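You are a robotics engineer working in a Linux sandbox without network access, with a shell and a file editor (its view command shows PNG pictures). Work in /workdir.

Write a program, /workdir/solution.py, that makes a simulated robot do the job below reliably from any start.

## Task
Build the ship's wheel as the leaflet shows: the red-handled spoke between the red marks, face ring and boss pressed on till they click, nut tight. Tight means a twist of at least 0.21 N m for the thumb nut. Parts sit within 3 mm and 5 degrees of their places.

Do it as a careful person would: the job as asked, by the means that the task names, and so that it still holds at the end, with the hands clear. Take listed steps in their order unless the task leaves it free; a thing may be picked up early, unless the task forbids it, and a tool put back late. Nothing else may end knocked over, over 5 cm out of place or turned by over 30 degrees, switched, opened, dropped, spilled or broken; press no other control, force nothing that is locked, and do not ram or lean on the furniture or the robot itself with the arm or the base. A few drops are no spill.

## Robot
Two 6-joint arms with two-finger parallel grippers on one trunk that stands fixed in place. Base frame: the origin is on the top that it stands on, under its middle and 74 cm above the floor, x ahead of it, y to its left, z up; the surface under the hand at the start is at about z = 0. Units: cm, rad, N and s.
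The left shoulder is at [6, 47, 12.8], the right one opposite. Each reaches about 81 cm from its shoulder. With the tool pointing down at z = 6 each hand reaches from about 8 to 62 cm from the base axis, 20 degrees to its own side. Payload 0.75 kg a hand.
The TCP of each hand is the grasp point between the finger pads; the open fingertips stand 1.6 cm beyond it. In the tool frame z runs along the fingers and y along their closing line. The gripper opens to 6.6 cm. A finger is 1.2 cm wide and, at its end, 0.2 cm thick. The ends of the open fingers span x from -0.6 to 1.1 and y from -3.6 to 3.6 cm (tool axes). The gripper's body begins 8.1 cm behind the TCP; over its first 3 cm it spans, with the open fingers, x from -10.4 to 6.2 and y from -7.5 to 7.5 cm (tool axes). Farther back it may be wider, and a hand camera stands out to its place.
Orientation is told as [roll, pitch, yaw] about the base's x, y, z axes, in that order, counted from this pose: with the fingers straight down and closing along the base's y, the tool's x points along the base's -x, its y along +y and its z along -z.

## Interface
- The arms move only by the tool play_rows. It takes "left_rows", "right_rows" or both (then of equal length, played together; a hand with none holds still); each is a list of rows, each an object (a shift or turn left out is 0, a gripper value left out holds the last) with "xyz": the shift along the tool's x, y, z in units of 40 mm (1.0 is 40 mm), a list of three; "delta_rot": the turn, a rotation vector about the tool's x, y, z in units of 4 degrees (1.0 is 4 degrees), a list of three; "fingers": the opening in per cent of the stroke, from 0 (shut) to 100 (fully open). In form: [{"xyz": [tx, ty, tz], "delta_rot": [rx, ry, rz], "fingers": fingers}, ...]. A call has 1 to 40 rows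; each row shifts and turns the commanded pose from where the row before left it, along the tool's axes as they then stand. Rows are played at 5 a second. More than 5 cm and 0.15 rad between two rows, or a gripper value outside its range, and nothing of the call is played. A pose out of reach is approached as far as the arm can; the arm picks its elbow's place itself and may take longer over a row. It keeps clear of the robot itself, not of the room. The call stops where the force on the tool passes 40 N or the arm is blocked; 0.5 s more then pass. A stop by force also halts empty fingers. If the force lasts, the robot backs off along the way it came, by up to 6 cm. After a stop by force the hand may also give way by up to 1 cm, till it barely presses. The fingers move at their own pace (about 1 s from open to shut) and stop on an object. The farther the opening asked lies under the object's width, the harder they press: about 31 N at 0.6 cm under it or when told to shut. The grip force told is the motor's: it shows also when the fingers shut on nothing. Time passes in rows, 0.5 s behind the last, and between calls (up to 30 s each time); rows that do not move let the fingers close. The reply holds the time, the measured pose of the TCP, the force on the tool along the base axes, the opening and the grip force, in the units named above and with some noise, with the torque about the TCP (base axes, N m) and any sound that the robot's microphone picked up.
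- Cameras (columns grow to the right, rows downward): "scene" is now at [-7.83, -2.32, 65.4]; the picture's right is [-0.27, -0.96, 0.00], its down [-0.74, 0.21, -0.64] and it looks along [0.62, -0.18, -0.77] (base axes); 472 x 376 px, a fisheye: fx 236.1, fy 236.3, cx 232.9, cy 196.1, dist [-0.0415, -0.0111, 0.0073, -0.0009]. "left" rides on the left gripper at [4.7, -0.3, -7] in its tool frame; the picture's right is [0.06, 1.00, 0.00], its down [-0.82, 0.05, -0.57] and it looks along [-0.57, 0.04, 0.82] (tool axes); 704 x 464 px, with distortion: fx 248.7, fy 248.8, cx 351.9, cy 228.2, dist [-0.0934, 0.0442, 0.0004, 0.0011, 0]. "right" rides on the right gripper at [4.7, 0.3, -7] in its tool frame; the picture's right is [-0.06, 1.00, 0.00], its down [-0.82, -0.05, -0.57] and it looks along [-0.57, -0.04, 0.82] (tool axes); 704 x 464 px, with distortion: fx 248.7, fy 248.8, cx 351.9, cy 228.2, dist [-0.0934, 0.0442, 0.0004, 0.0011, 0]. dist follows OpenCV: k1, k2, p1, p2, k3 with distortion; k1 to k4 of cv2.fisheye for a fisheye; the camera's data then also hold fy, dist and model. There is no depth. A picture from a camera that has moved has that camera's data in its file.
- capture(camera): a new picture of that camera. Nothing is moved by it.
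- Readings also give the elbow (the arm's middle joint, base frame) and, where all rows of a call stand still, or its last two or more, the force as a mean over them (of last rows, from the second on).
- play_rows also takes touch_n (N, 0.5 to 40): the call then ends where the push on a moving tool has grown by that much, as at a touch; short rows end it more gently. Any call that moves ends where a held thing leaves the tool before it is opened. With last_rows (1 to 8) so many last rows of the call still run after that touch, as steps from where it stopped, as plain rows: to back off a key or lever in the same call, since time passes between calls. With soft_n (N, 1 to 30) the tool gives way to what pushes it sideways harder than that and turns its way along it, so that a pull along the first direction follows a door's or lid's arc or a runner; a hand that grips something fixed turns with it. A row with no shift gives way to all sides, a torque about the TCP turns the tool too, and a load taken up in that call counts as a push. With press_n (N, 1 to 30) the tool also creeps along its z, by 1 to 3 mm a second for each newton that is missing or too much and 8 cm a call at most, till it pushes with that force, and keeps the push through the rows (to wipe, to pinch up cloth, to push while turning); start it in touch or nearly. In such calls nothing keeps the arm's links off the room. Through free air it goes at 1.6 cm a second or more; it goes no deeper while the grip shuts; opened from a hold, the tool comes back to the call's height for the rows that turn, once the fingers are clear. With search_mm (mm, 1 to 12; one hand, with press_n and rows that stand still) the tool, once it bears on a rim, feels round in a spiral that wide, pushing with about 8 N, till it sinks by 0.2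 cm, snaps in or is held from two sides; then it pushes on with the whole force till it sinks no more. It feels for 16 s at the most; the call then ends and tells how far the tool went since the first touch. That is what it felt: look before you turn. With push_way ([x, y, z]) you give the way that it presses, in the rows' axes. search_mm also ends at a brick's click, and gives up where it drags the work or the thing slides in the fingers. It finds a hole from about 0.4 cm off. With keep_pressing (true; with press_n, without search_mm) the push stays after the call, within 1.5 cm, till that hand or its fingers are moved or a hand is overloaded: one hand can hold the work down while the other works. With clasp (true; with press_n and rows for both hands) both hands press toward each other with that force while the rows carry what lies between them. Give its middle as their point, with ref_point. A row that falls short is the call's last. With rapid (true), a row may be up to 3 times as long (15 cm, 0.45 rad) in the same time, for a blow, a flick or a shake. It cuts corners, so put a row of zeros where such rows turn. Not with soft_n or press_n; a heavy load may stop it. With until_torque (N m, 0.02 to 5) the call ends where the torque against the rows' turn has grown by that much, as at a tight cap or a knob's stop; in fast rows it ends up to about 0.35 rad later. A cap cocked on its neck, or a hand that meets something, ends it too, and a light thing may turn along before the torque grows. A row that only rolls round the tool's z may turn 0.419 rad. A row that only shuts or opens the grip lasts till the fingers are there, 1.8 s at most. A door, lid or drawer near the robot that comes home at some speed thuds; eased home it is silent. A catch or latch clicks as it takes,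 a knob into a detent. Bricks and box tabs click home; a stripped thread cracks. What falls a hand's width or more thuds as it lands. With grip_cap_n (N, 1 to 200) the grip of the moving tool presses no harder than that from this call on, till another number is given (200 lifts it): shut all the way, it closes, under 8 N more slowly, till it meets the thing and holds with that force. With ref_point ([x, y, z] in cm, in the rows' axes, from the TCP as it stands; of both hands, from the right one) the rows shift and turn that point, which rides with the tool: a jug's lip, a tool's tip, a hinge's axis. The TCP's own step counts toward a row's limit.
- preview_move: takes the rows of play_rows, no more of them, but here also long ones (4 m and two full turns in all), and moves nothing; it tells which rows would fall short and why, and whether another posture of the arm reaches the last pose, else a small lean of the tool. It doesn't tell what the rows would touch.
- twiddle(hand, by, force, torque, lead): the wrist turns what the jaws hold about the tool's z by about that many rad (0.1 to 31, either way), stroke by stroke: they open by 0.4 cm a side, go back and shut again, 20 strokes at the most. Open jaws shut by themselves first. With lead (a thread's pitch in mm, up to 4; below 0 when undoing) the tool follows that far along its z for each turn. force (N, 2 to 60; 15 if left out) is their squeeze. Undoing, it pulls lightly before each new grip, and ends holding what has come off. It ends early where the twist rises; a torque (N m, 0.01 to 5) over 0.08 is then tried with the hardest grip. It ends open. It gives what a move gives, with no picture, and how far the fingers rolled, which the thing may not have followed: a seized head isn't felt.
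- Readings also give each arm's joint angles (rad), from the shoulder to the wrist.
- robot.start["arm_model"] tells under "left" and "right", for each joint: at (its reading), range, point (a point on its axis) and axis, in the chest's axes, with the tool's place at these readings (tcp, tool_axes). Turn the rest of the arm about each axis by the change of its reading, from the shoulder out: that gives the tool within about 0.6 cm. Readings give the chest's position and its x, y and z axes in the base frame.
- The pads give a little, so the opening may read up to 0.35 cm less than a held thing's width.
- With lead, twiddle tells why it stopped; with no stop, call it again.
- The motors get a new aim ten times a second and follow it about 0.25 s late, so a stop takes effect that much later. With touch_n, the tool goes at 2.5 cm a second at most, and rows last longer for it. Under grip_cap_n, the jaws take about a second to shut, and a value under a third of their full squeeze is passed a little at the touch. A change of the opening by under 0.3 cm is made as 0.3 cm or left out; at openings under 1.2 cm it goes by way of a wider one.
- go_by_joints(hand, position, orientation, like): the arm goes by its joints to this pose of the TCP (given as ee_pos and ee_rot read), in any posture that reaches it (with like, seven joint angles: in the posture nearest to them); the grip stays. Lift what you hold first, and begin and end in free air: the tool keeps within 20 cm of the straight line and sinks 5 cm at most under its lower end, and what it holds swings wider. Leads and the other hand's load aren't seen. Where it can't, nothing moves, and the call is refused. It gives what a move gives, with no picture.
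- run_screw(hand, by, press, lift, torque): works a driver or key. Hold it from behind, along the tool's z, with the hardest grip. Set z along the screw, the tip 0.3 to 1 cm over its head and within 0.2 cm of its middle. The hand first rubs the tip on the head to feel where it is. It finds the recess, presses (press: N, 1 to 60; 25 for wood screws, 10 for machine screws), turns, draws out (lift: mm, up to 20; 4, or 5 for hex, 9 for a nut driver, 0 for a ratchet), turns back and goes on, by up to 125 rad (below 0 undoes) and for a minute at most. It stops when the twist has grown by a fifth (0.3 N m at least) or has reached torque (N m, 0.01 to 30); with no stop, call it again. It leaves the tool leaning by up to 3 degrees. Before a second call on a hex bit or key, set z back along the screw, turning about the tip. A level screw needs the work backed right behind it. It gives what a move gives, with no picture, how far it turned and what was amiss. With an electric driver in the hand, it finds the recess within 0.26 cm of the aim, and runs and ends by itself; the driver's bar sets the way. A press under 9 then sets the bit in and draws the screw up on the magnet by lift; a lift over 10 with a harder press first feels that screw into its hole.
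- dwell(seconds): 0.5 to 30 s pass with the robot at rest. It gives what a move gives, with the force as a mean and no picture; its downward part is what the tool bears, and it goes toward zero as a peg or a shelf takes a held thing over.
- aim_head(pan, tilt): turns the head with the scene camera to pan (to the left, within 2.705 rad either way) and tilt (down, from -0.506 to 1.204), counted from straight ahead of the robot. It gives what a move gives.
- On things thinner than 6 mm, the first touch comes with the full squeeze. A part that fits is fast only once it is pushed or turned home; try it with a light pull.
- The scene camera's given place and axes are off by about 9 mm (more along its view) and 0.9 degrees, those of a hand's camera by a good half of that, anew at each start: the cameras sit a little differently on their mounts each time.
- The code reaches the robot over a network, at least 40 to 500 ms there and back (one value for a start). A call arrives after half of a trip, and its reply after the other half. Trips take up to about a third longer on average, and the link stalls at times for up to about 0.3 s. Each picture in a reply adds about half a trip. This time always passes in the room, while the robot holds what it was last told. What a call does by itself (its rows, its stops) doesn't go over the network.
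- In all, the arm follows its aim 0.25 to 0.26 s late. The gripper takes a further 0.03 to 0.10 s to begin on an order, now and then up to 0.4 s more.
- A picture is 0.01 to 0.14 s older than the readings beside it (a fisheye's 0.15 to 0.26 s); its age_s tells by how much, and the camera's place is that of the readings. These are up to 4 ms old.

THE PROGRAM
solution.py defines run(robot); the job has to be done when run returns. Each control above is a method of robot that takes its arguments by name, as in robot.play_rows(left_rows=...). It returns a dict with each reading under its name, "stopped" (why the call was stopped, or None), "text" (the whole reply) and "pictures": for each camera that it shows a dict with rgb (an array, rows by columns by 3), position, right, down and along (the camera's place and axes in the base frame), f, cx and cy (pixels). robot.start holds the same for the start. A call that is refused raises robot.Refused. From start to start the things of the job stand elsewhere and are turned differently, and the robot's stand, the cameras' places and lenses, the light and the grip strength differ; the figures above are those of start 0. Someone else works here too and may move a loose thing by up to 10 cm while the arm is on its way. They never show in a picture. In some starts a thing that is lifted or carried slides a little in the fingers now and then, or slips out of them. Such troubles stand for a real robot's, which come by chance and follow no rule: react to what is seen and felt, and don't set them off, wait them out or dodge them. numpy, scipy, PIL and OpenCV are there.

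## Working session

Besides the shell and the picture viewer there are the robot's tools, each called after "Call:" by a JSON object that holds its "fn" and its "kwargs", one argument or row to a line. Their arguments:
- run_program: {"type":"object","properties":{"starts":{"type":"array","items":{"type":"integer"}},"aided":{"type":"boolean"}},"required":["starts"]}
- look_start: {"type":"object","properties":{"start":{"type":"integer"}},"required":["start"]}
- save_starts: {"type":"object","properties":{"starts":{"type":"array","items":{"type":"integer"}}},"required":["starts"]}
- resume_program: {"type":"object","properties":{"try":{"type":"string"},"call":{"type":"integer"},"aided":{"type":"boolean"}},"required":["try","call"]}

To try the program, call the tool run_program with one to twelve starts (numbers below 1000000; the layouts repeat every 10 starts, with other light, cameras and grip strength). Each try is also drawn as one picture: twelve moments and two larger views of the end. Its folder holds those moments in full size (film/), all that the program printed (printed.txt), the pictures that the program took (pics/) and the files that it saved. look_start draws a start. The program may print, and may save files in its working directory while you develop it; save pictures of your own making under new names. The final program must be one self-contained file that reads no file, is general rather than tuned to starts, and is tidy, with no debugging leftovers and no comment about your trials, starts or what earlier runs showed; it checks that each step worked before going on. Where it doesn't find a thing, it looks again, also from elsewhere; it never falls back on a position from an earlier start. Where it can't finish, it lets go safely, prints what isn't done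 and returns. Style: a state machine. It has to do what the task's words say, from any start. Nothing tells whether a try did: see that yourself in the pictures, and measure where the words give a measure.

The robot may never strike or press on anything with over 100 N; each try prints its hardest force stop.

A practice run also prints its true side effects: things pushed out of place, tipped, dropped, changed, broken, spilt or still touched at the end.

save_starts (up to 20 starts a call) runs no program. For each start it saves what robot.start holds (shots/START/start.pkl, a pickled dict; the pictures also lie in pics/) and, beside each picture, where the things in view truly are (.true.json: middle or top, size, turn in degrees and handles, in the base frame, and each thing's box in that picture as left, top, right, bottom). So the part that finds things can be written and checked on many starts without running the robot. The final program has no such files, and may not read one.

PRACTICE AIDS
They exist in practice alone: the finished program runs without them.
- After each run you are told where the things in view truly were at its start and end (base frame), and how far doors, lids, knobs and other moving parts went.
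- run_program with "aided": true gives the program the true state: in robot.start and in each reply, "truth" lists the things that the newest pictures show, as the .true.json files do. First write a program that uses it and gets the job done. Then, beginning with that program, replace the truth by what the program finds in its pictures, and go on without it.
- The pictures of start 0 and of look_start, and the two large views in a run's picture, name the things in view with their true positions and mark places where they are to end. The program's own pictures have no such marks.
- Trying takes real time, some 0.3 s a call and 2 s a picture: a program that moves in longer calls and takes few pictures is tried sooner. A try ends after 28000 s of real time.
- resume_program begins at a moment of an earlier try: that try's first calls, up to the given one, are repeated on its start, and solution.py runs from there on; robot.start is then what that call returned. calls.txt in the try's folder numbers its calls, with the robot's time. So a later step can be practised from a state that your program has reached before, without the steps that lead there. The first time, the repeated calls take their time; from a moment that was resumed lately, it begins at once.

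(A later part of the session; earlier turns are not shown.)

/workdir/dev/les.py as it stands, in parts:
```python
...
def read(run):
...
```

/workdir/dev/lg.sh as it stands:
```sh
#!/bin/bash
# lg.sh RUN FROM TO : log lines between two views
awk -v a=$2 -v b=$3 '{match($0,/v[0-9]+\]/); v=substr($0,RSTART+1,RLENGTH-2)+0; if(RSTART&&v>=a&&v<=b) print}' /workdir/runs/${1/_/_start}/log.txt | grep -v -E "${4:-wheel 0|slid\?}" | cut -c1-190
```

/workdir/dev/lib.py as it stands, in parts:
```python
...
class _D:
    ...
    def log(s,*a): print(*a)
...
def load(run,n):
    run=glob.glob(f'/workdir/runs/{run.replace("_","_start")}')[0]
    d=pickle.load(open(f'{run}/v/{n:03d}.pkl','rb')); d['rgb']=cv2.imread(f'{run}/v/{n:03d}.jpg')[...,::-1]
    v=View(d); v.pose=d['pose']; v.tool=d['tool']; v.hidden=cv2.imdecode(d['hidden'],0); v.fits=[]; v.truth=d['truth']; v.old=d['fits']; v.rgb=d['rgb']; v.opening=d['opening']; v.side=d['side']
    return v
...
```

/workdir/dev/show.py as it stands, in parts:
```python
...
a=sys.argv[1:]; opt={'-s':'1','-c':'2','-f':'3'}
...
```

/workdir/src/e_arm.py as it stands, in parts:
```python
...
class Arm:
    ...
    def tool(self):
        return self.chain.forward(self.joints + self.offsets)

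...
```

```bash
cd /workdir; dev/lg.sh 038_57 68 104 | head -90
```

```text
[516 622 v68] lying 0.838 450 [ 35.438 -27.381   1.53 ] [-1.5  0.6  0.4 -0.2  0.1  0.1]
[523 629 v69] lying 0.956 203 [ 35.393 -27.226   1.555] [-0.3 -1.6  0.2 -0.  -0.  -0. ]
[523 629 v69] == grip face ring 4 right
[531 637 v69] gripped 2.03 [ 0.   0.1  0.1 -0.2 -0.1  0. ]
[533 638 v69] == carry face ring 4 right
[537 644 v69] DROP face ring 0.0 [ 27.657 -31.012   7.657]
[537 644 v69] !! TROUBLE dropped
[538 644 v69]    truth [([26.4, 1.5, 3.1], -19.0, 0), ([34.1, -27.3, 2.2], -87.0, 0)]
[538 644 v69] == recover face ring 4 right
[545 651 v69] == survey face ring 4 right
[553 661 v70] in place? red-handled spoke 0.74 127 [ 1.2 -1.1 -2.1 -0.   0.8  0.1] T[2.6, 7.5, 2.6] -19/90
[553 661 v70] in place? spoke 0.903 238 [ 1.  -0.6 -3.  -0.   0.3 -0.2] T[-3.5, 7.1, 2.6] 26/90
[553 661 v70] in place? spoke 0.968 186 [ 0.3 -0.2 -2.6  0.  -0.3 -0.1] T[-7.5, 2.6, 2.6] 71/90
[553 661 v70] in place? spoke 0.672 192 [-0.2 -0.5 -0.1  0.   0.  -0. ] T[-7.1, -3.4, 2.6] 116/90
[553 661 v70] in place? spoke 0.839 230 [ 0.7 -0.3 -1.6 -0.   1.2 -0.3] T[-2.6, -7.5, 2.6] 161/90
[553 661 v70] in place? spoke 0.94 116 [-0.1 -0.3 -0.1  0.   0.  -0. ] T[3.4, -7.0, 2.6] -154/90
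[553 661 v70] in place? spoke 0.811 238 [-0.3  0.3  1.7 -0.   2.6  0.4] T[7.5, -2.4, 2.6] -109/90
[553 661 v70] in place? spoke 0.747 237 [-0.3 -0.1 -0.6 -0.   1.7 -0.1] T[7.0, 3.5, 2.6] -64/90
[553 661 v70] in place? face ring 0.294 456 [ 0.1  0.1  0.2 -0.  -0.  -0. ] T[7.7, -28.8, 2.2] -87/0
[558 669 v71] in place? face ring 0.293 440 [-0.2  0.1  1.1  0.   0.  -0. ] T[7.7, -28.8, 2.2] -87/0
[558 669 v71] == make_room face ring 4 right
[558 669 v71] == find_part face ring 4 right
[564 676 v72] found [(0.69, [35.2, -27.5, 1.4])]
[564 676 v72] == plan_grasp face ring 4 right
[564 676 v72] grasp right -0.56 [ 0. -0. -1.] 0.0
[564 676 v72] == approach face ring 4 right
[569 684 v73] lying 0.84 451 [ 35.2   -27.453   1.539] [-0.1 -0.1  1.   0.   0.  -0.1]
[576 691 v74] lying 0.945 272 [ 35.17  -27.342   1.569] [-0.2 -1.1  0.3  0.  -0.   0.1]
[576 691 v74] == grip face ring 4 right
[584 699 v74] gripped 2.03 [ 0.  -0.1  0.5 -0.2  0.  -0.2]
[586 701 v74] == carry face ring 4 right
[599 718 v75] == line_up face ring 4 right
[601 718 v77] held 0.0 0 [ 0.  -0.1  0.5 -0.2  0.  -0.2]
[601 718 v77] !! TROUBLE it can't be made out in the fingers
[602 718 v77]    truth [([23.8, 8.3, 3.1], -20.0, 0), ([29.2, 0.6, 8.7], -32.0, 31)]
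[602 718 v77] == recover face ring 4 right
[603 720 v77] == carry face ring 4 right
[609 725 v77] == line_up face ring 4 right
[611 725 v79] held 0.0 0 [ 0.  -0.1  0.5 -0.2  0.  -0.2]
[611 725 v79] !! TROUBLE it can't be made out in the fingers
[612 725 v79]    truth [([23.6, 8.6, 3.1], -20.0, 0), ([28.8, 0.6, 8.6], -27.0, 26)]
[612 725 v79] == recover face ring 4 right
[613 727 v79] == carry face ring 4 right
[619 732 v79] == line_up face ring 4 right
[621 732 v81] held 0.0 0 [ 0.  -0.1  0.5 -0.2  0.  -0.2]
[621 732 v81] !! TROUBLE it can't be made out in the fingers
[622 732 v81]    truth [([23.6, 8.6, 3.1], -20.0, 0), ([27.1, 1.4, 8.2], -22.0, 23)]
[622 732 v81] == recover face ring 4 right
[646 760 v81] == survey face ring 4 right
[654 771 v82] in place? red-handled spoke 0.81 232 [ 1.2 -0.6 -1.4  0.   1.   0.1] T[2.8, 7.4, 2.6] -20/90
[654 771 v82] in place? spoke 0.795 234 [ 1.4 -0.6 -1.   0.   0.9  0.2] T[-3.3, 7.2, 2.6] 25/90
[654 771 v82] in place? spoke 0.829 129 [-0.1  0.4 -0.3  0.   0.  -0. ] T[-7.3, 2.6, 2.6] 70/90
[654 771 v82] in place? spoke 0.74 127 [-0.2  0.5 -0.2  0.  -0.  -0. ] T[-7.0, -3.4, 2.6] 115/90
[654 771 v82] in place? spoke 0.939 230 [ 0.4 -0.1 -2.8  0.   1.1  0.4] T[-2.6, -7.5, 2.6] 161/90
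[654 771 v82] in place? spoke 0.883 231 [ 1.3  0.8 -2.  -0.   1.8 -0.4] T[3.4, -7.3, 2.6] -155/90
[654 771 v82] in place? spoke 0.82 239 [ 0.7 -0.3 -0.4 -0.   2.   0.5] T[7.5, -2.8, 2.6] -110/90
[654 771 v82] in place? spoke 0.714 84 [-0.1 -0.5 -0.2 -0.  -0.   0. ] T[7.1, 3.2, 2.6] -65/90
[654 771 v82] == make_room face ring 4 right
[676 798 v83] == survey face ring 4 right
[686 809 v84] in place? red-handled spoke 0.286 210 [-1.3  3.8 -1.6  0.  -1.2 -0.8] T[1.6, 7.7, 2.6] -12/90
[686 809 v84] in place? spoke 0.307 238 [-0.   3.3 -3.3  0.   0.1 -0.3] T[-4.3, 6.6, 2.6] 34/90
[686 809 v84] in place? spoke 0.253 174 [-1.1  3.3  0.6  0.  -0.8  0.1] T[-7.7, 1.6, 2.6] 78/90
[686 809 v84] in place? spoke 0.254 177 [ 0.   0.2 -0.  -0.  -0.  -0. ] T[-6.6, -4.2, 2.6] 122/90
[686 809 v84] in place? spoke 0.4 230 [ 0.4  3.5 -1.1 -0.  -0.3 -0.9] T[-1.8, -7.7, 2.6] 168/90
[686 809 v84] in place? spoke 0.398 123 [-1.7  3.7  3.3  0.  -0.  -1.6] T[4.2, -6.7, 2.6] -148/90
[686 809 v84] in place? spoke 0.374 238 [-0.9  4.7  0.2  0.  -0.2 -1.6] T[7.7, -1.6, 2.6] -102/90
[686 809 v84] in place? spoke 0.307 238 [-1.4  4.9 -2.4  0.  -1.  -0.9] T[6.5, 4.2, 2.6] -57/90
[691 817 v85] in place? red-handled spoke 0.359 237 [ 0.9  3.1 -0.2  0.  -1.3 -1.2] T[1.6, 7.7, 2.6] -12/90
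[691 817 v85] in place? spoke 0.395 238 [ 1.6  4.3 -7.9  0.   0.4  2. ] T[-4.3, 6.6, 2.6] 34/90
[691 817 v85] in place? spoke 0.272 151 [ 0.   5.   0.5 -0.  -0.3  1.2] T[-7.7, 1.6, 2.6] 78/90
[691 817 v85] in place? spoke 0.29 231 [-0.1  0.1 -0.  -0.   0.   0. ] T[-6.6, -4.2, 2.6] 122/90
[691 817 v85] in place? spoke 0.418 146 [ 0.5  2.9 -0.9 -0.  -0.4 -1.3] T[-1.8, -7.7, 2.6] 168/90
[691 817 v85] in place? spoke 0.403 176 [-1.5  3.3  1.7 -0.   0.5 -2. ] T[4.2, -6.7, 2.6] -148/90
[691 817 v85] in place? spoke 0.366 238 [ 1.2  4.4 -1.9  0.  -0.9 -2.1] T[7.7, -1.6, 2.6] -102/90
[691 817 v85] in place? spoke 0.526 116 [-1.9  4.3  6.4  0.  -0.1  2.8] T[6.5, 4.2, 2.6] -57/90
[696 825 v86] in place? red-handled spoke 0.622 193 [ 0.1 -0.3 -0.1  0.   0.   0.1] T[1.6, 7.7, 2.6] -12/90
[696 825 v86] in place? spoke 0.67 179 [-1.4 -0.4  2.  -0.   1.   1.3] T[-4.3, 6.6, 2.6] 34/90
[696 825 v86] in place? spoke 0.761 238 [-1.1  0.8 -0.1 -0.   1.4 -0. ] T[-7.7, 1.6, 2.6] 78/90
[696 825 v86] in place? spoke 0.777 175 [-1.6  0.1  1.2 -0.   1.5 -0.7] T[-6.6, -4.2, 2.6] 122/90
[696 825 v86] in place? spoke 0.797 237 [ 0.3 -0.6 -0.1 -0.   1.4 -0.5] T[-1.8, -7.7, 2.6] 168/90
[696 825 v86] in place? spoke 0.772 237 [ 0.1  0.1  1.3 -0.   2.2 -1.2] T[4.2, -6.7, 2.6] -148/90
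[696 825 v86] in place? spoke 0.857 98 [ 0.1  0.3  0.3 -0.   1.2 -0.7] T[7.7, -1.6, 2.6] -102/90
[696 825 v86] in place? spoke 0.815 238 [-1.6 -0.3  0.1  0.   1.9  0.5] T[6.5, 4.2, 2.6] -57/90
[696 825 v86] == make_room face ring 4 right
[696 825 v86] == find_part face ring 4 right
[702 834 v87] found [(0.71, [35.5, -27.9, 1.4]), (0.71, [35.5, -27.9, 1.4])]
[702 834 v87] == plan_grasp face ring 4 right
[702 834 v87] grasp right -0.455 [ 0.  0. -1.] 0.0
[702 834 v87] == approach face ring 4 right
[707 839 v88] lying 0.842 449 [ 35.526 -27.79    1.504] [-0.4  0.7  0.6 -0.1 -0.1  0.1]
```

```bash
cd /workdir; python3 dev/show.py 038_57 75 77 99 100 -s 1 -c 2
```

```text
(no output)
```

View /workdir/tmp/m.png

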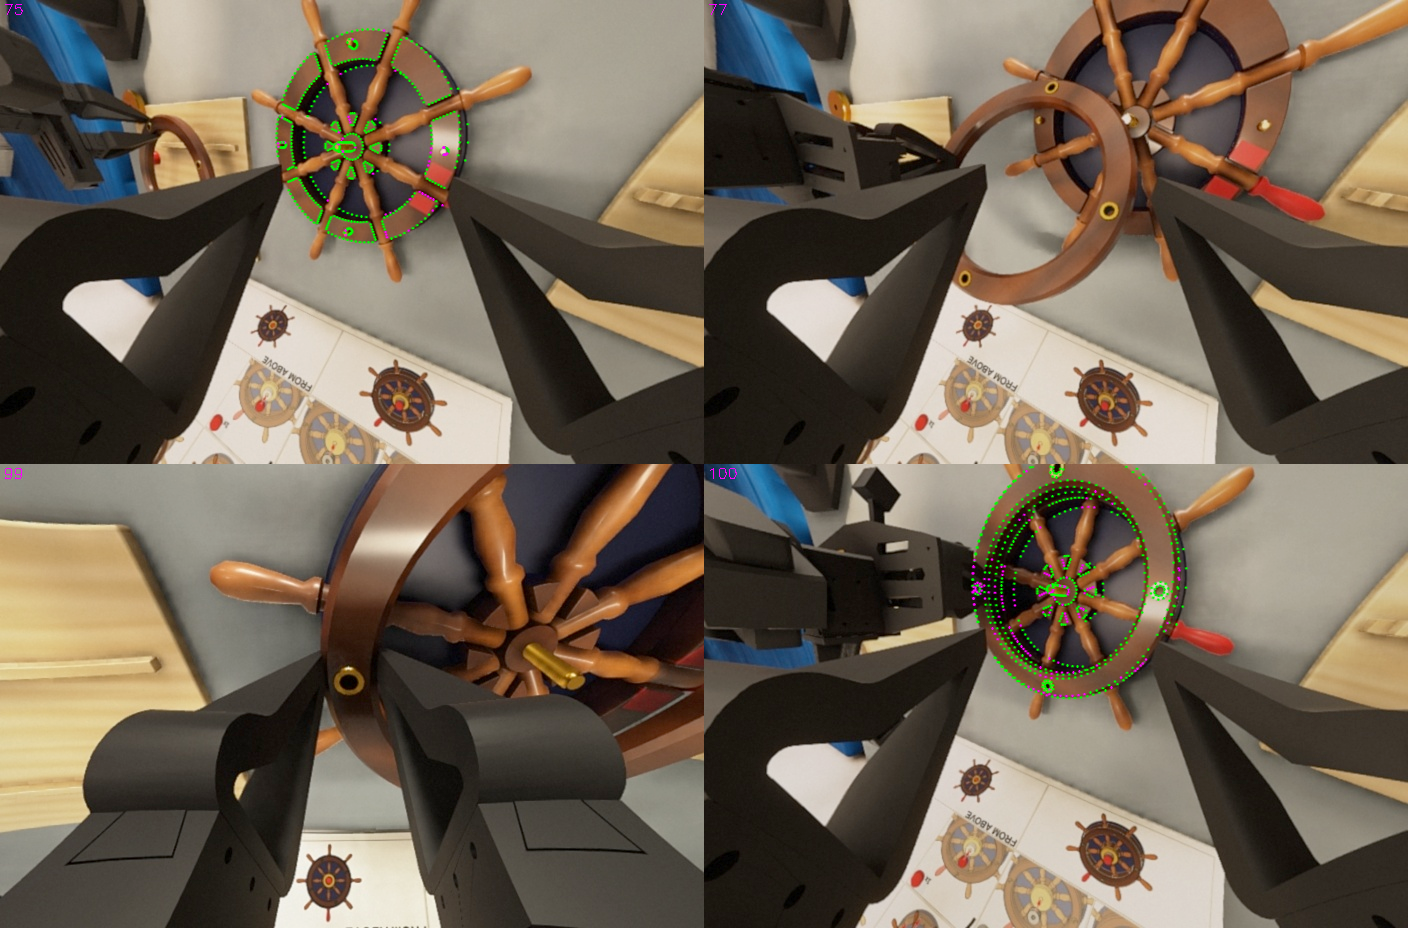

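```bash
cd /workdir; dev/lg.sh 038_57 88 150 "in place|slid|== (plan|approach|make|find)|found|grasp" | cut -c1-150 | head -120; grep -E "^(57[89]|58[0-9]|59[0-9]) " runs/038_start57/mycalls.txt | cut -c1-200
```

```text
[707 839 v88] lying 0.842 449 [ 35.526 -27.79    1.504] [-0.4  0.7  0.6 -0.1 -0.1  0.1]
[714 846 v89] lying 0.937 205 [ 35.453 -27.799   1.463] [-0.2 -0.7 -0.4 -0.  -0.   0.1]
[714 846 v89] == grip face ring 4 right
[722 854 v89] gripped 1.97 [ 0.   1.  -0.1 -0.  -0.1 -0.2]
[724 856 v89] == carry face ring 4 right
[730 862 v90] wheel 0.637 598 [-1.4 19.2 -0.6 -0.5 -0.1  0.2] T[26.7, 2.2, 3.1] -12/0
[737 872 v90] == line_up face ring 4 right
[739 872 v92] held 0.849 397 [-0.4  1.6 -2.  -0.2  0.   6.6]
[739 872 v92] wheel 0.651 407 [ 1.4  1.4 -1.2  0.2 -0.2 -0.5] T[26.7, 2.2, 3.1] -12/0
[739 872 v92]   off [-1.4 -1.5 47.5  0.1  0.5  7.3] T[0.0, -0.2, 8.6] -102/0
[744 876 v94] held 0.814 457 [ 1.1  1.1 -1.8 -0.4 -0.1  7. ]
[744 876 v94] wheel 0.722 255 [ 0.6  0.1  0.4  0.  -0.3 -0.3] T[26.7, 2.2, 3.1] -12/0
[744 876 v94]   off [-1.6  1.9 10.7  0.3  0.6  0.6] T[-0.3, -0.1, 4.9] -109/0
[748 879 v96] held 0.814 458 [ 1.2  2.6  0.  -0.  -0.3  7.2]
[748 879 v96] wheel 0.683 268 [ 0.1  0.1 -0.1 -0.1 -0.1 -0.4] T[26.7, 2.2, 3.1] -12/0
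[748 879 v96]   off [-0.7 -0.5 12.9 -0.1  0.4  0.5] T[-0.1, -0.1, 5.1] -110/0
[748 879 v96] == lower face ring 4 right
[753 882 v98] held 0.83 460 [1.4 2.1 0.6 0.3 0.3 8. ]
[753 882 v98] wheel 0.705 258 [ 0.1 -0.2 -0.  -0.1  0.1  0.4] T[26.7, 2.2, 3.1] -12/0
[753 882 v98]   off [-0.1  0.4 11.8 -0.2 -1.2 -0. ] T[-0.1, -0.1, 5.0] -110/2
[756 885 v100] held 0.824 459 [1.4 1.9 0.8 0.2 0.4 7.5]
[756 885 v100] wheel 0.707 259 [ 0.  -0.  -0.1  0.1  0.   0. ] T[26.7, 2.2, 3.1] -12/0
[756 885 v100]   off [-0.   0.5 12.1 -0.4 -1.2 -0.1] T[-0.1, -0.1, 5.0] -110/2
[756 885 v100] !! TROUBLE it has caught on something
[757 885 v100]    truth [([26.7, 2.2, 3.1], -12.0, 0), ([26.6, 2.1, 5.0], -110.0, 2)]
[757 885 v100] == recover face ring 4 right
[758 888 v100] == carry face ring 4 right
[765 894 v100] == line_up face ring 4 right
[767 894 v102] held 0.829 385 [1.1 1.9 0.9 0.6 0.1 7.4]
[767 894 v102] wheel 0.648 415 [ 0.1 -0.1  0.8 -0.   0.2  0.1] T[26.7, 2.2, 3.1] -12/0
[767 894 v102]   off [-0.9  0.2 47.4 -0.3  0.1 -0.1] T[-0.1, -0.1, 8.6] -110/0
[772 898 v104] held 0.802 454 [ 1.3  2.3 -0.   0.6  0.3  7.4]
[772 898 v104] wheel 0.715 263 [ 0.1 -0.1 -0.   0.1 -0.2 -0.5] T[26.7, 2.2, 3.1] -12/0
[772 898 v104]   off [-0.9  0.2 12.5  0.   0.5  0.4] T[-0.1, -0.1, 5.1] -110/0
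[776 901 v106] held 0.809 455 [1.2 1.8 0.9 0.7 0.  8. ]
[776 901 v106] wheel 0.726 263 [-0.2 -0.1 -0.2  0.   0.2  0.1] T[26.7, 2.2, 3.1] -12/0
[776 901 v106]   off [-1.2 -0.  12.9 -0.1  0.1 -0.2] T[-0.1, -0.2, 5.1] -110/0
[780 903 v108] held 0.819 452 [1.2 1.9 1.5 0.8 0.3 7.9]
[780 903 v108] wheel 0.765 268 [ 0.2 -0.1  0.4 -0.1 -0.1 -0.1] T[26.7, 2.2, 3.1] -12/0
[780 903 v108]   off [-0.1  0.3 14.   0.2  0.2 -0.1] T[-0.1, -0.1, 5.2] -110/0
[780 903 v108] == lower face ring 4 right
[785 906 v110] held 0.819 458 [1.3 1.8 1.5 1.2 0.6 8. ]
[785 906 v110] wheel 0.73 256 [ 0.2  0.1  0.1  0.2 -0.4  0. ] T[26.7, 2.2, 3.1] -12/0
[785 906 v110]   off [ 0.1  0.1 11.4 -0.6 -0.4 -0.1] T[-0.1, -0.1, 5.0] -110/1
[788 909 v112] held 0.823 458 [ 1.1  1.8  1.4  1.2 -0.   7.9]
[788 909 v112] wheel 0.707 256 [ 0.1 -0.   0.3 -0.1  0.1 -0.2] T[26.7, 2.2, 3.1] -12/0
[788 909 v112]   off [ 0.1 -0.  11.3 -0.5 -0.5  0.1] T[-0.1, -0.1, 5.0] -110/1
[788 909 v112] !! TROUBLE it has caught on something
[789 909 v112]    truth [([26.7, 2.2, 3.1], -12.0, 0), ([26.6, 2.1, 5.0], -110.0, 1)]
[789 909 v112] == recover face ring 4 right
[790 911 v112] == carry face ring 4 right
[797 917 v112] == line_up face ring 4 right
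[799 917 v114] held 0.838 377 [ 1.5  1.7  0.4  1.1 -0.1  8.1]
[799 917 v114] wheel 0.662 414 [-0.3 -0.2  0.4 -0.4  0.4  1. ] T[26.7, 2.2, 3.1] -12/0
[799 917 v114]   off [-1.  -0.2 47.8  0.4 -0.2 -0.9] T[-0.1, -0.2, 8.6] -110/0
[804 921 v116] held 0.821 457 [ 1.5  1.6 -0.1  1.1  0.6  7.4]
[804 921 v116] wheel 0.717 265 [ 0.1 -0.  -0.1  0.4 -0.2 -1.1] T[26.7, 2.2, 3.1] -12/0
[804 921 v116]   off [-0.6  0.2 12.2 -0.5  0.5  1. ] T[-0.1, -0.1, 5.0] -109/0
[808 924 v118] held 0.802 454 [1.2 1.8 1.4 1.4 0.1 8.2]
[808 924 v118] wheel 0.691 269 [-1.5 -0.6 -2.2 -0.2  1.   0.5] T[26.7, 2.2, 3.1] -12/0
[808 924 v118]   off [ 0.4 -0.  15.6  0.3 -0.5 -0.7] T[0.0, -0.1, 5.1] -111/0
[812 927 v120] held 0.81 459 [0.4 1.9 3.4 1.5 1.  7.8]
[812 927 v120] wheel 0.722 255 [ 1.7  0.7  2.9  0.2 -1.1 -0.2] T[26.7, 2.2, 3.1] -12/0
[812 927 v120]   off [-0.8 -0.8 10.7 -0.2  1.1  0.1] T[0.0, -0.1, 4.9] -110/1
[816 930 v122] held 0.804 453 [ 1.4  1.7  0.5  1.3 -0.1  7.9]
[816 930 v122] wheel 0.703 263 [-0.1 -0.2 -0.5 -0.1  0.  -0.1] T[26.7, 2.2, 3.1] -12/0
[816 930 v122]   off [-1.   0.8 12.   0.3  0.4 -0. ] T[-0.2, -0.1, 5.0] -110/0
[820 932 v124] held 0.817 453 [ 1.3  1.9  1.4  1.3 -0.   8.1]
[820 932 v124] wheel 0.707 263 [-0.   0.1  0.1 -0.  -0.1  0.2] T[26.7, 2.2, 3.1] -12/0
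[820 932 v124]   off [-0.3 -0.1 12.6  0.   0.2 -0.1] T[-0.1, -0.1, 5.1] -110/0
[820 932 v124] == lower face ring 4 right
[825 936 v126] held 0.801 458 [1.1 1.9 1.4 1.8 0.1 8. ]
[825 936 v126] wheel 0.723 256 [ 0.2  0.1  0.2  0.1 -0.1  0.1] T[26.7, 2.2, 3.1] -12/0
[825 936 v126]   off [-0.1 -0.2 11.4 -0.5 -0.5 -0.2] T[-0.1, -0.1, 5.0] -110/1
[828 938 v128] held 0.808 458 [ 1.2  1.8  1.2  1.8 -0.2  7.9]
[828 938 v128] wheel 0.746 256 [ 0.  -0.1  0.3 -0.2  0.   0.1] T[26.7, 2.2, 3.1] -12/0
[828 938 v128]   off [-0.1 -0.3 11.3 -0.4 -0.6 -0.2] T[0.0, -0.1, 5.0] -110/1
[828 938 v128] !! TROUBLE it has caught on something
[829 938 v128]    truth [([26.7, 2.2, 3.1], -12.0, 0), ([26.7, 2.1, 5.0], -110.0, 1)]
[829 938 v128] == recover face ring 4 right
[853 967 v128] == survey face ring 4 right
[861 976 v129] wheel 0.855 579 [ 0.2 -0.3  0.3 -0.   0.  -0.1] T[26.7, 2.2, 3.1] -12/0
[866 983 v130] wheel 0.867 588 [ 0.7  0.   1.4 -0.2 -0.2 -0.2] T[26.7, 2.2, 3.1] -12/0
[877 1000 v132] lying 0.88 450 [ 35.498 -27.296   1.52 ] [ 0.7 -0.6  0.3  0.1  0.  -0. ]
[884 1007 v133] lying 0.932 205 [ 35.533 -27.21    1.5  ] [ 0.7 -0.6 -0.2 -0.  -0.   0.1]
[884 1007 v133] == grip face ring 4 right
[892 1015 v133] gripped 2.03 [ 0.   0.2  0.8 -0.   0.  -0.1]
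[894 1017 v133] == carry face ring 4 right
[900 1023 v134] wheel 0.909 592 [-3.  -1.2 -1.2 -0.   0.6  7.7] T[26.7, 2.2, 3.1] -12/0
[907 1037 v134] == line_up face ring 4 right
[909 1037 v136] held 0.869 436 [-0.7  0.7  0.4  0.5  0.4 -0. ]
[909 1037 v136] wheel 0.879 405 [ 1.4  0.6 -1.2 -0.  -0.1  0.2] T[26.7, 2.2, 3.1] -12/0
[909 1037 v136]   off [-1.1  0.1 49.  -0.2 -0.1  0.1] T[-0.1, -0.2, 8.7] -12/0
[914 1040 v138] held 0.818 483 [ 0.5  1.3  1.9  0.4  0.1 -0.2]
[914 1040 v138] wheel 0.794 262 [ 0.4 -0.1  0.   0.3 -0.2  0. ] T[26.7, 2.2, 3.1] -12/0
[914 1040 v138]   off [-0.7 -0.3 12.4 -0.2  0.8  0. ] T[0.0, -0.1, 5.1] -12/0
[914 1040 v138] == lower face ring 4 right
[919 1044 v140] held 0.784 486 [ 0.3  1.5  2.3  0.7  0.1 -0.3]
[919 1044 v140] wheel 0.822 202 [ 0.1 -0.1  0.6 -0.3  0.3 -0.1] T[26.7, 2.2, 3.1] -12/0
[919 1044 v140]   off [ 0.6  0.   2.2  0.3 -0.6  0.1] T[0.0, 0.0, 4.1] -12/1
[919 1044 v140] == release face ring 4 right
[924 1049 v140] == check face ring 4 right
[925 1049 v141] wheel 0.832 202 [ 0.  -0.2  0.2 -0.   0.  -0.1] T[26.7, 2.2, 3.1] -12/0
[925 1049 v141] == fasten face ring 4 right
[925 1049 v141] == press_ring face ring 4 right
[945 1072 v141]    >> play_rows {'heard': 'snap'}
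[945 1072 v141] press 10 True [(array([30.66 , -6.095,  6.09 ]), [-2.4, -2.1, 12.1]), (array([23.863, 10.508,  6.175]), [-0.6, 0.2, 8.0])]
[946 1075 v141] press 16 True [(array([30.66 , -6.105,  6.08 ]), [3.1, 3.6, 21.9]), (array([23.862, 10.508,  6.155]), [2.6, -3.7, 21.2])]
[961 1092 v141] == check face ring 4 right
[962 1092 v142] wheel 0.88 200 [-2.2 -0.5  0.5  0.1 -0.  -0. ] T[26.7, 2.2, 3.1] -12/0
[962 1092 v142] == fasten face ring 4 right
[979 1116 v144] lying 0.769 295 [ 24.766 -44.851   0.921] [ 0.5  1.4  2.2 -0.2  0.3 -0. ]
[979 1116 v144] == grip hub plate 3 right
[988 1126 v144] gripped 5.28 [ 0.1  0.  -0.8 -0.1 -0.  -0.4]
[991 1129 v144] == carry hub plate 3 right
[1000 1140 v144] DROP hub plate 0.543 [ 26.228 -21.359  11.011]
[1000 1140 v144] !! TROUBLE dropped
[1001 1140 v144]    truth [([26.7, 2.2, 3.1], -12.0, 0), ([25.1, -21.3, 1.4], 76.0, 0)]
[1001 1140 v144] == recover hub plate 3 right
[1005 1145 v144] == survey hub plate 3 right
578 693.5 go_by_joints {'hand': 'right'} [26.59, -31.59, 5.3] F [1.0, -0.4, 3.1] M [-0.11, 0.16, -0.02] 4.35 0.1 
579 694.4 go_by_joints {'hand': 'right'} [26.56, -31.58, 5.25] F [0.5, -0.2, 3.3] M [-0.12, 0.16, 0.01] 4.35 0.1 
580 695.3 go_by_joints {'hand': 'right'} [26.55, -31.59, 4.71] F [-0.3, 0.7, 3.6] M [-0.1, 0.15, 0.0] 4.35 0.2 
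581 696.1 go_by_joints {'hand': 'right'} [26.59, -31.57, 4.04] F [1.0, 0.3, 3.7] M [-0.12, 0.16, 0.01] 4.35 0.0 
582 697.1 go_by_joints {'hand': 'right'} [26.61, -31.54, 3.39] F [0.3, 0.7, 3.6] M [-0.11, 0.11, -0.01] 4.35 0.0 
583 697.9 go_by_joints {'hand': 'right'} [26.58, -31.53, 3.31] F [2.2, 2.0, -1.6] M [-0.02, -0.06, 0.03] 4.35 0.0 
584 699.4 play_rows {'right_rows': 2} [26.58, -31.53, 3.32] F [1.4, 1.7, -0.8] M [-0.07, 0.02, 0.05] 2.03 27.9 
585 700.3 go_by_joints {'hand': 'right'} [26.6, -31.57, 3.35] F [2.0, -0.1, -4.3] M [0.08, -0.05, 0.01] 2.03 27.7 
586 701.3 go_by_joints {'hand': 'right'} [26.53, -31.51, 6.04] F [-0.3, 1.4, -6.8] M [0.05, -0.1, 0.03] 2.03 27.9 
587 702.8 play_rows {'left_rows': 2} [28.79, 34.2, 20.13] F [-0.7, 0.5, 0.6] M [0.03, 0.08, -0.02] 6.61 0.1 
588 703.7 go_by_joints {'hand': 'left'} [28.79, 34.19, 20.12] F [1.9, -1.4, 0.8] M [0.08, 0.2, 0.01] 6.61 0.0 
589 706.3 play_rows {'left_rows': 9} [27.55, 10.39, 17.7] F [-4.9, 6.2, -1.7] M [0.17, 0.11, -0.16] 6.61 0.1 
590 707.2 go_by_joints {'hand': 'left'} [27.62, 10.32, 17.74] F [-3.9, 5.1, -0.7] M [0.18, 0.09, -0.13] 6.61 0.1 
591 708.1 go_by_joints {'hand': 'left'} [27.64, 10.01, 17.38] F [-3.2, 4.5, 0.0] M [0.16, 0.08, -0.13] 6.61 0.0 
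592 708.1 capture {'camera': 'left'} 
593 709.4 go_by_joints {'hand': 'right'} [26.66, -31.42, 6.3] F [2.2, 1.1, -2.6] M [-0.02, 0.05, 0.05] 2.03 27.9 
594 710.4 go_by_joints {'hand': 'right'} [26.5, -31.54, 8.5] F [0.8, 0.7, -5.6] M [0.11, -0.06, 0.0] 2.03 27.9 
595 711.4 go_by_joints {'hand': 'right'} [26.47, -31.49, 11.1] F [0.4, 0.5, -6.1] M [0.03, -0.08, -0.01] 2.03 28.1 
596 712.3 go_by_joints {'hand': 'right'} [26.46, -31.44, 11.16] F [0.3, 0.9, -0.4] M [-0.16, 0.16, 0.01] 2.03 27.5 
597 716.2 play_rows {'right_rows': 16} [28.49, -8.89, 12.02] F [-0.6, -14.4, -0.9] M [0.18, -0.16, -0.32] 2.03 27.8 
598 717.1 go_by_joints {'hand': 'right'} [28.51, -8.86, 11.91] F [2.4, 0.3, 4.3] M [-0.02, 0.04, -0.18] 2.03 27.8 
599 718.0 go_by_joints {'hand': 'right'} [28.52, -8.7, 10.21] F [5.2, -6.7, 4.5] M [-0.06, 0.08, -0.41] 2.12 28.2 
```

```bash
cd /workdir; export OMP_NUM_THREADS=1 OPENBLAS_NUM_THREADS=1; python3 - <<'E'
exec(open('/workdir/dev/lib.py').read())
for n in (74,75,76,77):
    v=load('038_57',n); print(n,v.side,v.tool[:3,3],[(t['name'],t['centre'],t['yaw'],t['tilt']) for t in v.truth if t['name'] in('face ring','wheel back')])
import collections
Q=collections.defaultdict(list)
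for d in glob.glob('/workdir/runs/029*')+glob.glob('/workdir/runs/036*'):
    for l in open(d+'/log.txt'):
        m=re.match(r'\[\d+ \d+ v(\d+)\] (.*)',l)
        if not m: continue
        if m[2].startswith('== '): st=tuple(m[2].split()[1:3])
        if m[2].startswith('wheel '): Q[st].append(float(m[2].split()[1]))
for k,q in Q.items(): print(k,len(q),np.percentile(q,[0,10,50,90]))
E
grep -h "held" runs/0{25,26,29,30,36,38}*/log.txt | awk '{gsub(/[\[\]]/," "); if (($11>5||$11<-5||$10>5||$10<-5)) print}' | head -30; python3 dev/show.py 038_57 74 75 76 -s 1 -c 3
```

```text
74 right [ 27.48 -31.2    7.39] [('wheel back', [26.4, 1.5, 3.1], -19.0, 0), ('face ring', [34.1, -27.3, 2.2], -87.0, 0)]
75 left [27.75  9.76 17.57] [('wheel back', [26.4, 1.5, 3.1], -19.0, 0), ('face ring', [34.1, -27.3, 5.2], -87.0, 0)]
76 right [29.23 -7.92  9.95] [('wheel back', [23.8, 8.3, 3.1], -20.0, 0), ('face ring', [29.2, 0.6, 8.8], -32.0, 31)]
77 left [27.75  9.76 17.57] [('wheel back', [23.8, 8.3, 3.1], -20.0, 0), ('face ring', [29.2, 0.6, 8.7], -32.0, 31)]
('line_up', 'red-handled') 36 [0.72 0.77 0.82 0.87]
('lower', 'red-handled') 14 [0.65 0.71 0.77 0.82]
('check', 'red-handled') 14 [0.73 0.8  0.83 0.86]
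('line_up', 'spoke') 245 [0.62 0.74 0.81 0.87]
('lower', 'spoke') 98 [0.63 0.71 0.78 0.84]
('check', 'spoke') 98 [0.67 0.77 0.83 0.87]
('survey', 'face') 18 [0.81 0.83 0.86 0.89]
('carry', 'face') 14 [0.81 0.86 0.88 0.92]
('line_up', 'face') 47 [0.72 0.78 0.86 0.9 ]
('lower', 'face') 14 [0.8  0.82 0.87 0.92]
('check', 'face') 28 [0.77 0.79 0.88 0.92]
('line_up', 'hub') 43 [0.74 0.76 0.79 0.83]
('lower', 'hub') 28 [0.69 0.72 0.76 0.79]
('check', 'hub') 14 [0.73 0.75 0.79 0.81]
('line_up', 'thumb') 36 [0.68 0.7  0.74 0.8 ]
('lower', 'thumb') 14 [0.66 0.66 0.71 0.78]
('check', 'thumb') 28 [0.67 0.7  0.74 0.78]
('screw_nut', 'thumb') 127 [0.65 0.7  0.74 0.79]
('line_up', 'boss') 42 [0.66 0.69 0.75 0.8 ]
('lower', 'boss') 14 [0.63 0.68 0.72 0.8 ]
('check', 'boss') 14 [0.7  0.7  0.74 0.77]
('survey', 'hub') 2 [0.75 0.75 0.77 0.8 ]
 997 1290 v136  == press_held_boss boss 1 right
 1003 1289 v134  == press_held_boss boss 1 right
 913 1062 v122  == press_held_boss boss 1 right
 880 1114 v116  == press_held_boss boss 1 right
 902 1076 v119  == press_held_boss boss 1 right
 970 1275 v128  == press_held_boss boss 1 right
 925 1330 v122  == press_held_boss boss 1 right
 220 308 v30  held 0.759 166   0.3  0.  -0.   0.   5.1  0.1 
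 224 312 v31  held 0.771 166  0.3 0.  0.  0.  5.5 0.  
 229 316 v32  held 0.741 166   0.1 -0.1 -0.1  0.   5.5  0.1 
 903 1137 v122  == press_held_boss boss 1 right
 175 237 v24  held 0.844 160  -1.3  0.   0.6  0.2  5.4  0.2 
 180 241 v25  held 0.597 159  -1.6  0.   0.7  0.2  5.2  0.3 
 888 1101 v116  == press_held_boss boss 1 right
 708 997 v98     >> go_by_joints {'stopped': 'stopped (right hand): the held thing left the tool; the commanded pose is now the measured one', 'stopped (right hand)': 'the held thing left the tool; the commanded pose is now the measured one'}
 708 997 v98  !! TROUBLE a move was stopped: stopped (right hand): the held thing left the tool; the commanded pose is now the measured one
 755 1067 v102     >> go_by_joints {'stopped': 'stopped (right hand): the held thing left the tool; the commanded pose is now the measured one', 'stopped (right hand)': 'the held thing left the tool; the commanded pose is now the measured one'}
 755 1067 v102  !! TROUBLE a move was stopped: stopped (right hand): the held thing left the tool; the commanded pose is now the measured one
 969 1407 v128  == press_held_boss boss 1 right
 891 1098 v118  == press_held_boss boss 1 right
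 892 1046 v122  == press_held_boss boss 1 right
 897 1387 v121  == press_held_boss boss 1 right
 884 1083 v113  == press_held_boss boss 1 right
 953 1353 v133  == press_held_boss boss 1 right
 880 1087 v118  == press_held_boss boss 1 right
 876 1064 v115  == press_held_boss boss 1 right
 906 1112 v118  == press_held_boss boss 1 right
 879 1138 v115  == press_held_boss boss 1 right
 936 1204 v126  == press_held_boss boss 1 right
 891 1114 v116  == press_held_boss boss 1 right
```

View /workdir/tmp/m.png

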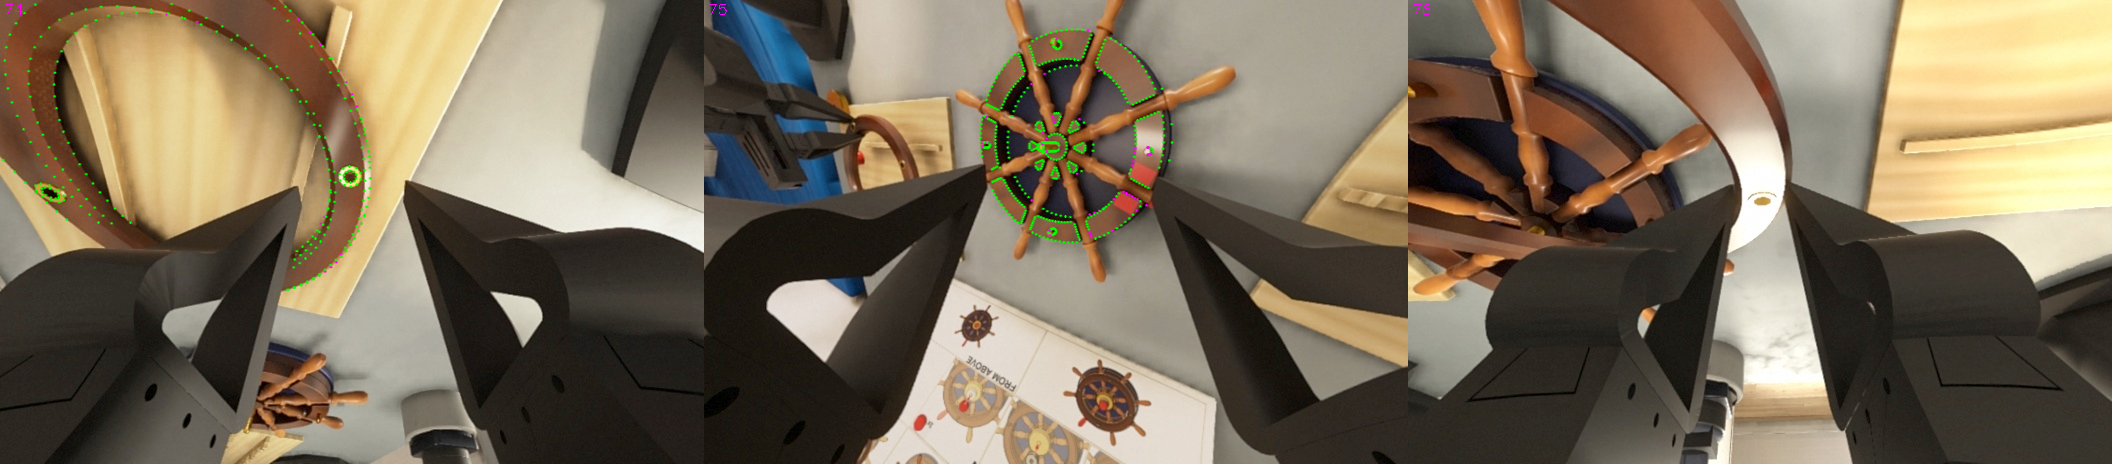

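```bash
cd /workdir; export OMP_NUM_THREADS=1 OPENBLAS_NUM_THREADS=1; dev/lg.sh 038_55 113 130 "wheel 0|slid|==" | cut -c1-170 | head -30; dev/lg.sh 038_56 122 133 "wheel 0|slid|==" | cut -c1-170 | head -24; python3 dev/show.py 038_55 117 119 -f 1; cp tmp/m.png tmp/a.png; python3 dev/show.py 038_56 126 128 -f 1; python3 -c "
import cv2,numpy as np
cv2.imwrite('/workdir/tmp/m.png',np.vstack([cv2.imread('/workdir/tmp/a.png'),cv2.imread('/workdir/tmp/m.png')]))"
```

```text
[951 1048 v113] found []
[961 1062 v114] found []
[971 1076 v115] found [(0.83, [33.3, 5.6, 0.3])]
[971 1076 v115] grasp right 14.847 [ 0.037  0.308 -0.951] 0.316
[978 1087 v116] lying 0.686 137 [33.352  4.739  2.073] [-1.9 -2.5 19.7 -2.4 -4.3 -0. ]
[978 1087 v116]   about [(0.69, [33.4, 4.7, 2.1])]
[982 1092 v117] lying 0.732 138 [33.393  4.751  2.141] [ 0.5 -0.2  0.5 -1.4 -6.   0. ]
[986 1095 v118] lying 0.874 135 [33.439  4.848  2.165] [ 1.1  0.1 -0.3 -0.7 -7.3  0. ]
[986 1095 v118] grasp right 5.557 [ 0.252  0.503 -0.826] 0.598
[995 1104 v119] lying 0.674 138 [33.47   4.828  2.225] [ 0.3 -0.3  0.5 -1.1 -3.  -0. ]
[995 1104 v119]   about [(0.67, [33.5, 4.8, 2.2]), (0.82, [26.0, 12.6, 2.9])]
[1003 1118 v119] grasp left 0.184 [-0.041 -0.372 -0.927] 0.383
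[1009 1126 v120] lying 0.424 139 [26.816 10.578  2.632] [ 16.   -0.3  -8.  -12.6  21.5   3.1]
[1009 1126 v120]   about []
[1009 1126 v120] !! TROUBLE it is not where it was
[1010 1126 v120]    truth [([29.9, -0.3, 3.1], 161.0, 0), ([33.7, 4.3, 2.6], -6.0, 48)]
[1018 1136 v121] found []
[1024 1144 v122] found []
[1030 1151 v123] found []
[1036 1160 v124] found []
[1042 1168 v125] found []
[1048 1174 v126] found []
[1054 1183 v127] found []
[1060 1193 v128] found [(0.82, [33.3, 5.7, 0.3])]
[1060 1193 v128] grasp right 14.544 [ 0.025  0.108 -0.994] 0.309
[1067 1205 v129] lying 0.545 132 [33.47   5.287  0.576] [-2.7 -1.5  4.  -0.8 -1.3 -0. ]
[1067 1205 v129]   about []
[1067 1205 v129] !! TROUBLE it is not where it was
[1068 1205 v129]    truth [([29.9, -0.3, 3.1], 161.0, 0), ([33.7, 4.3, 2.6], -6.0, 48)]
[1076 1217 v130] found []
[1023 1176 v122] found [(1.0, [25.0, -47.3, 0.2])]
[1023 1176 v122] grasp right 0.448 [ 0.199  0.    -0.98 ] 0.0
[1030 1186 v123] lying 1.0 64 [ 25.193 -46.939   0.6  ] [ 1.6  3.9  3.6  0.  -0.  -0. ]
[1033 1189 v124] lying 1.0 64 [ 25.201 -46.962   0.617] [ 0.1 -0.2  0.2 -0.  -0.  -0. ]
[1042 1197 v124] gripped 2.48 [ 1.1  0.  -0.4  0.2 -0.2 -0.2]
[1054 1212 v124] DROP boss 1.0 [34.803  0.65  12.607]
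[1054 1212 v124] !! TROUBLE dropped
[1055 1212 v124]    truth [([34.7, 1.4, 3.1], 157.0, 0), ([28.8, 2.1, 2.5], 97.0, 90)]
[1067 1224 v125] in place? boss 0.922 64 [ 2.4 -1.2  3.6  0.   0.   0. ] T[-5.9, 0.7, 2.5] 97/90
[1072 1230 v126] in place? boss 0.656 64 [ 0.3  0.  -5.9  0.  -0.   0. ] T[-5.9, 0.7, 2.5] 97/90
[1078 1239 v127] found [(0.86, [28.9, 1.9, -0.4])]
[1078 1239 v127] grasp right 11.937 [-0. -0. -1.] 0.0
[1085 1252 v128] lying 0.609 64 [27.863  1.012 -0.524] [10.8  8.7 -1.6  0.  -0.   0. ]
[1085 1252 v128]   about []
[1085 1252 v128] !! TROUBLE it is not where it was
[1086 1252 v128]    truth [([34.7, 1.4, 3.1], 157.0, 0), ([28.8, 2.1, 2.5], 97.0, 90)]
[1095 1266 v129] found [(0.81, [28.9, 1.3, 1.2])]
[1095 1266 v129] grasp right 4.712 [-0.389  0.    -0.921] 0.0
[1101 1275 v130] lying 0.594 64 [29.102  1.24   0.52 ] [ 2.  -0.8 -6.8  0.  -0.  -0. ]
[1101 1275 v130]   about []
[1101 1275 v130] !! TROUBLE it is not where it was
[1102 1275 v130]    truth [([34.7, 1.4, 3.1], 157.0, 0), ([28.8, 2.1, 2.5], 97.0, 90)]
[1110 1284 v131] found [(0.8, [29.2, 1.6, -0.2])]
[1110 1284 v131] grasp right 10.228 [-0.199 -0.    -0.98 ] 0.0
```

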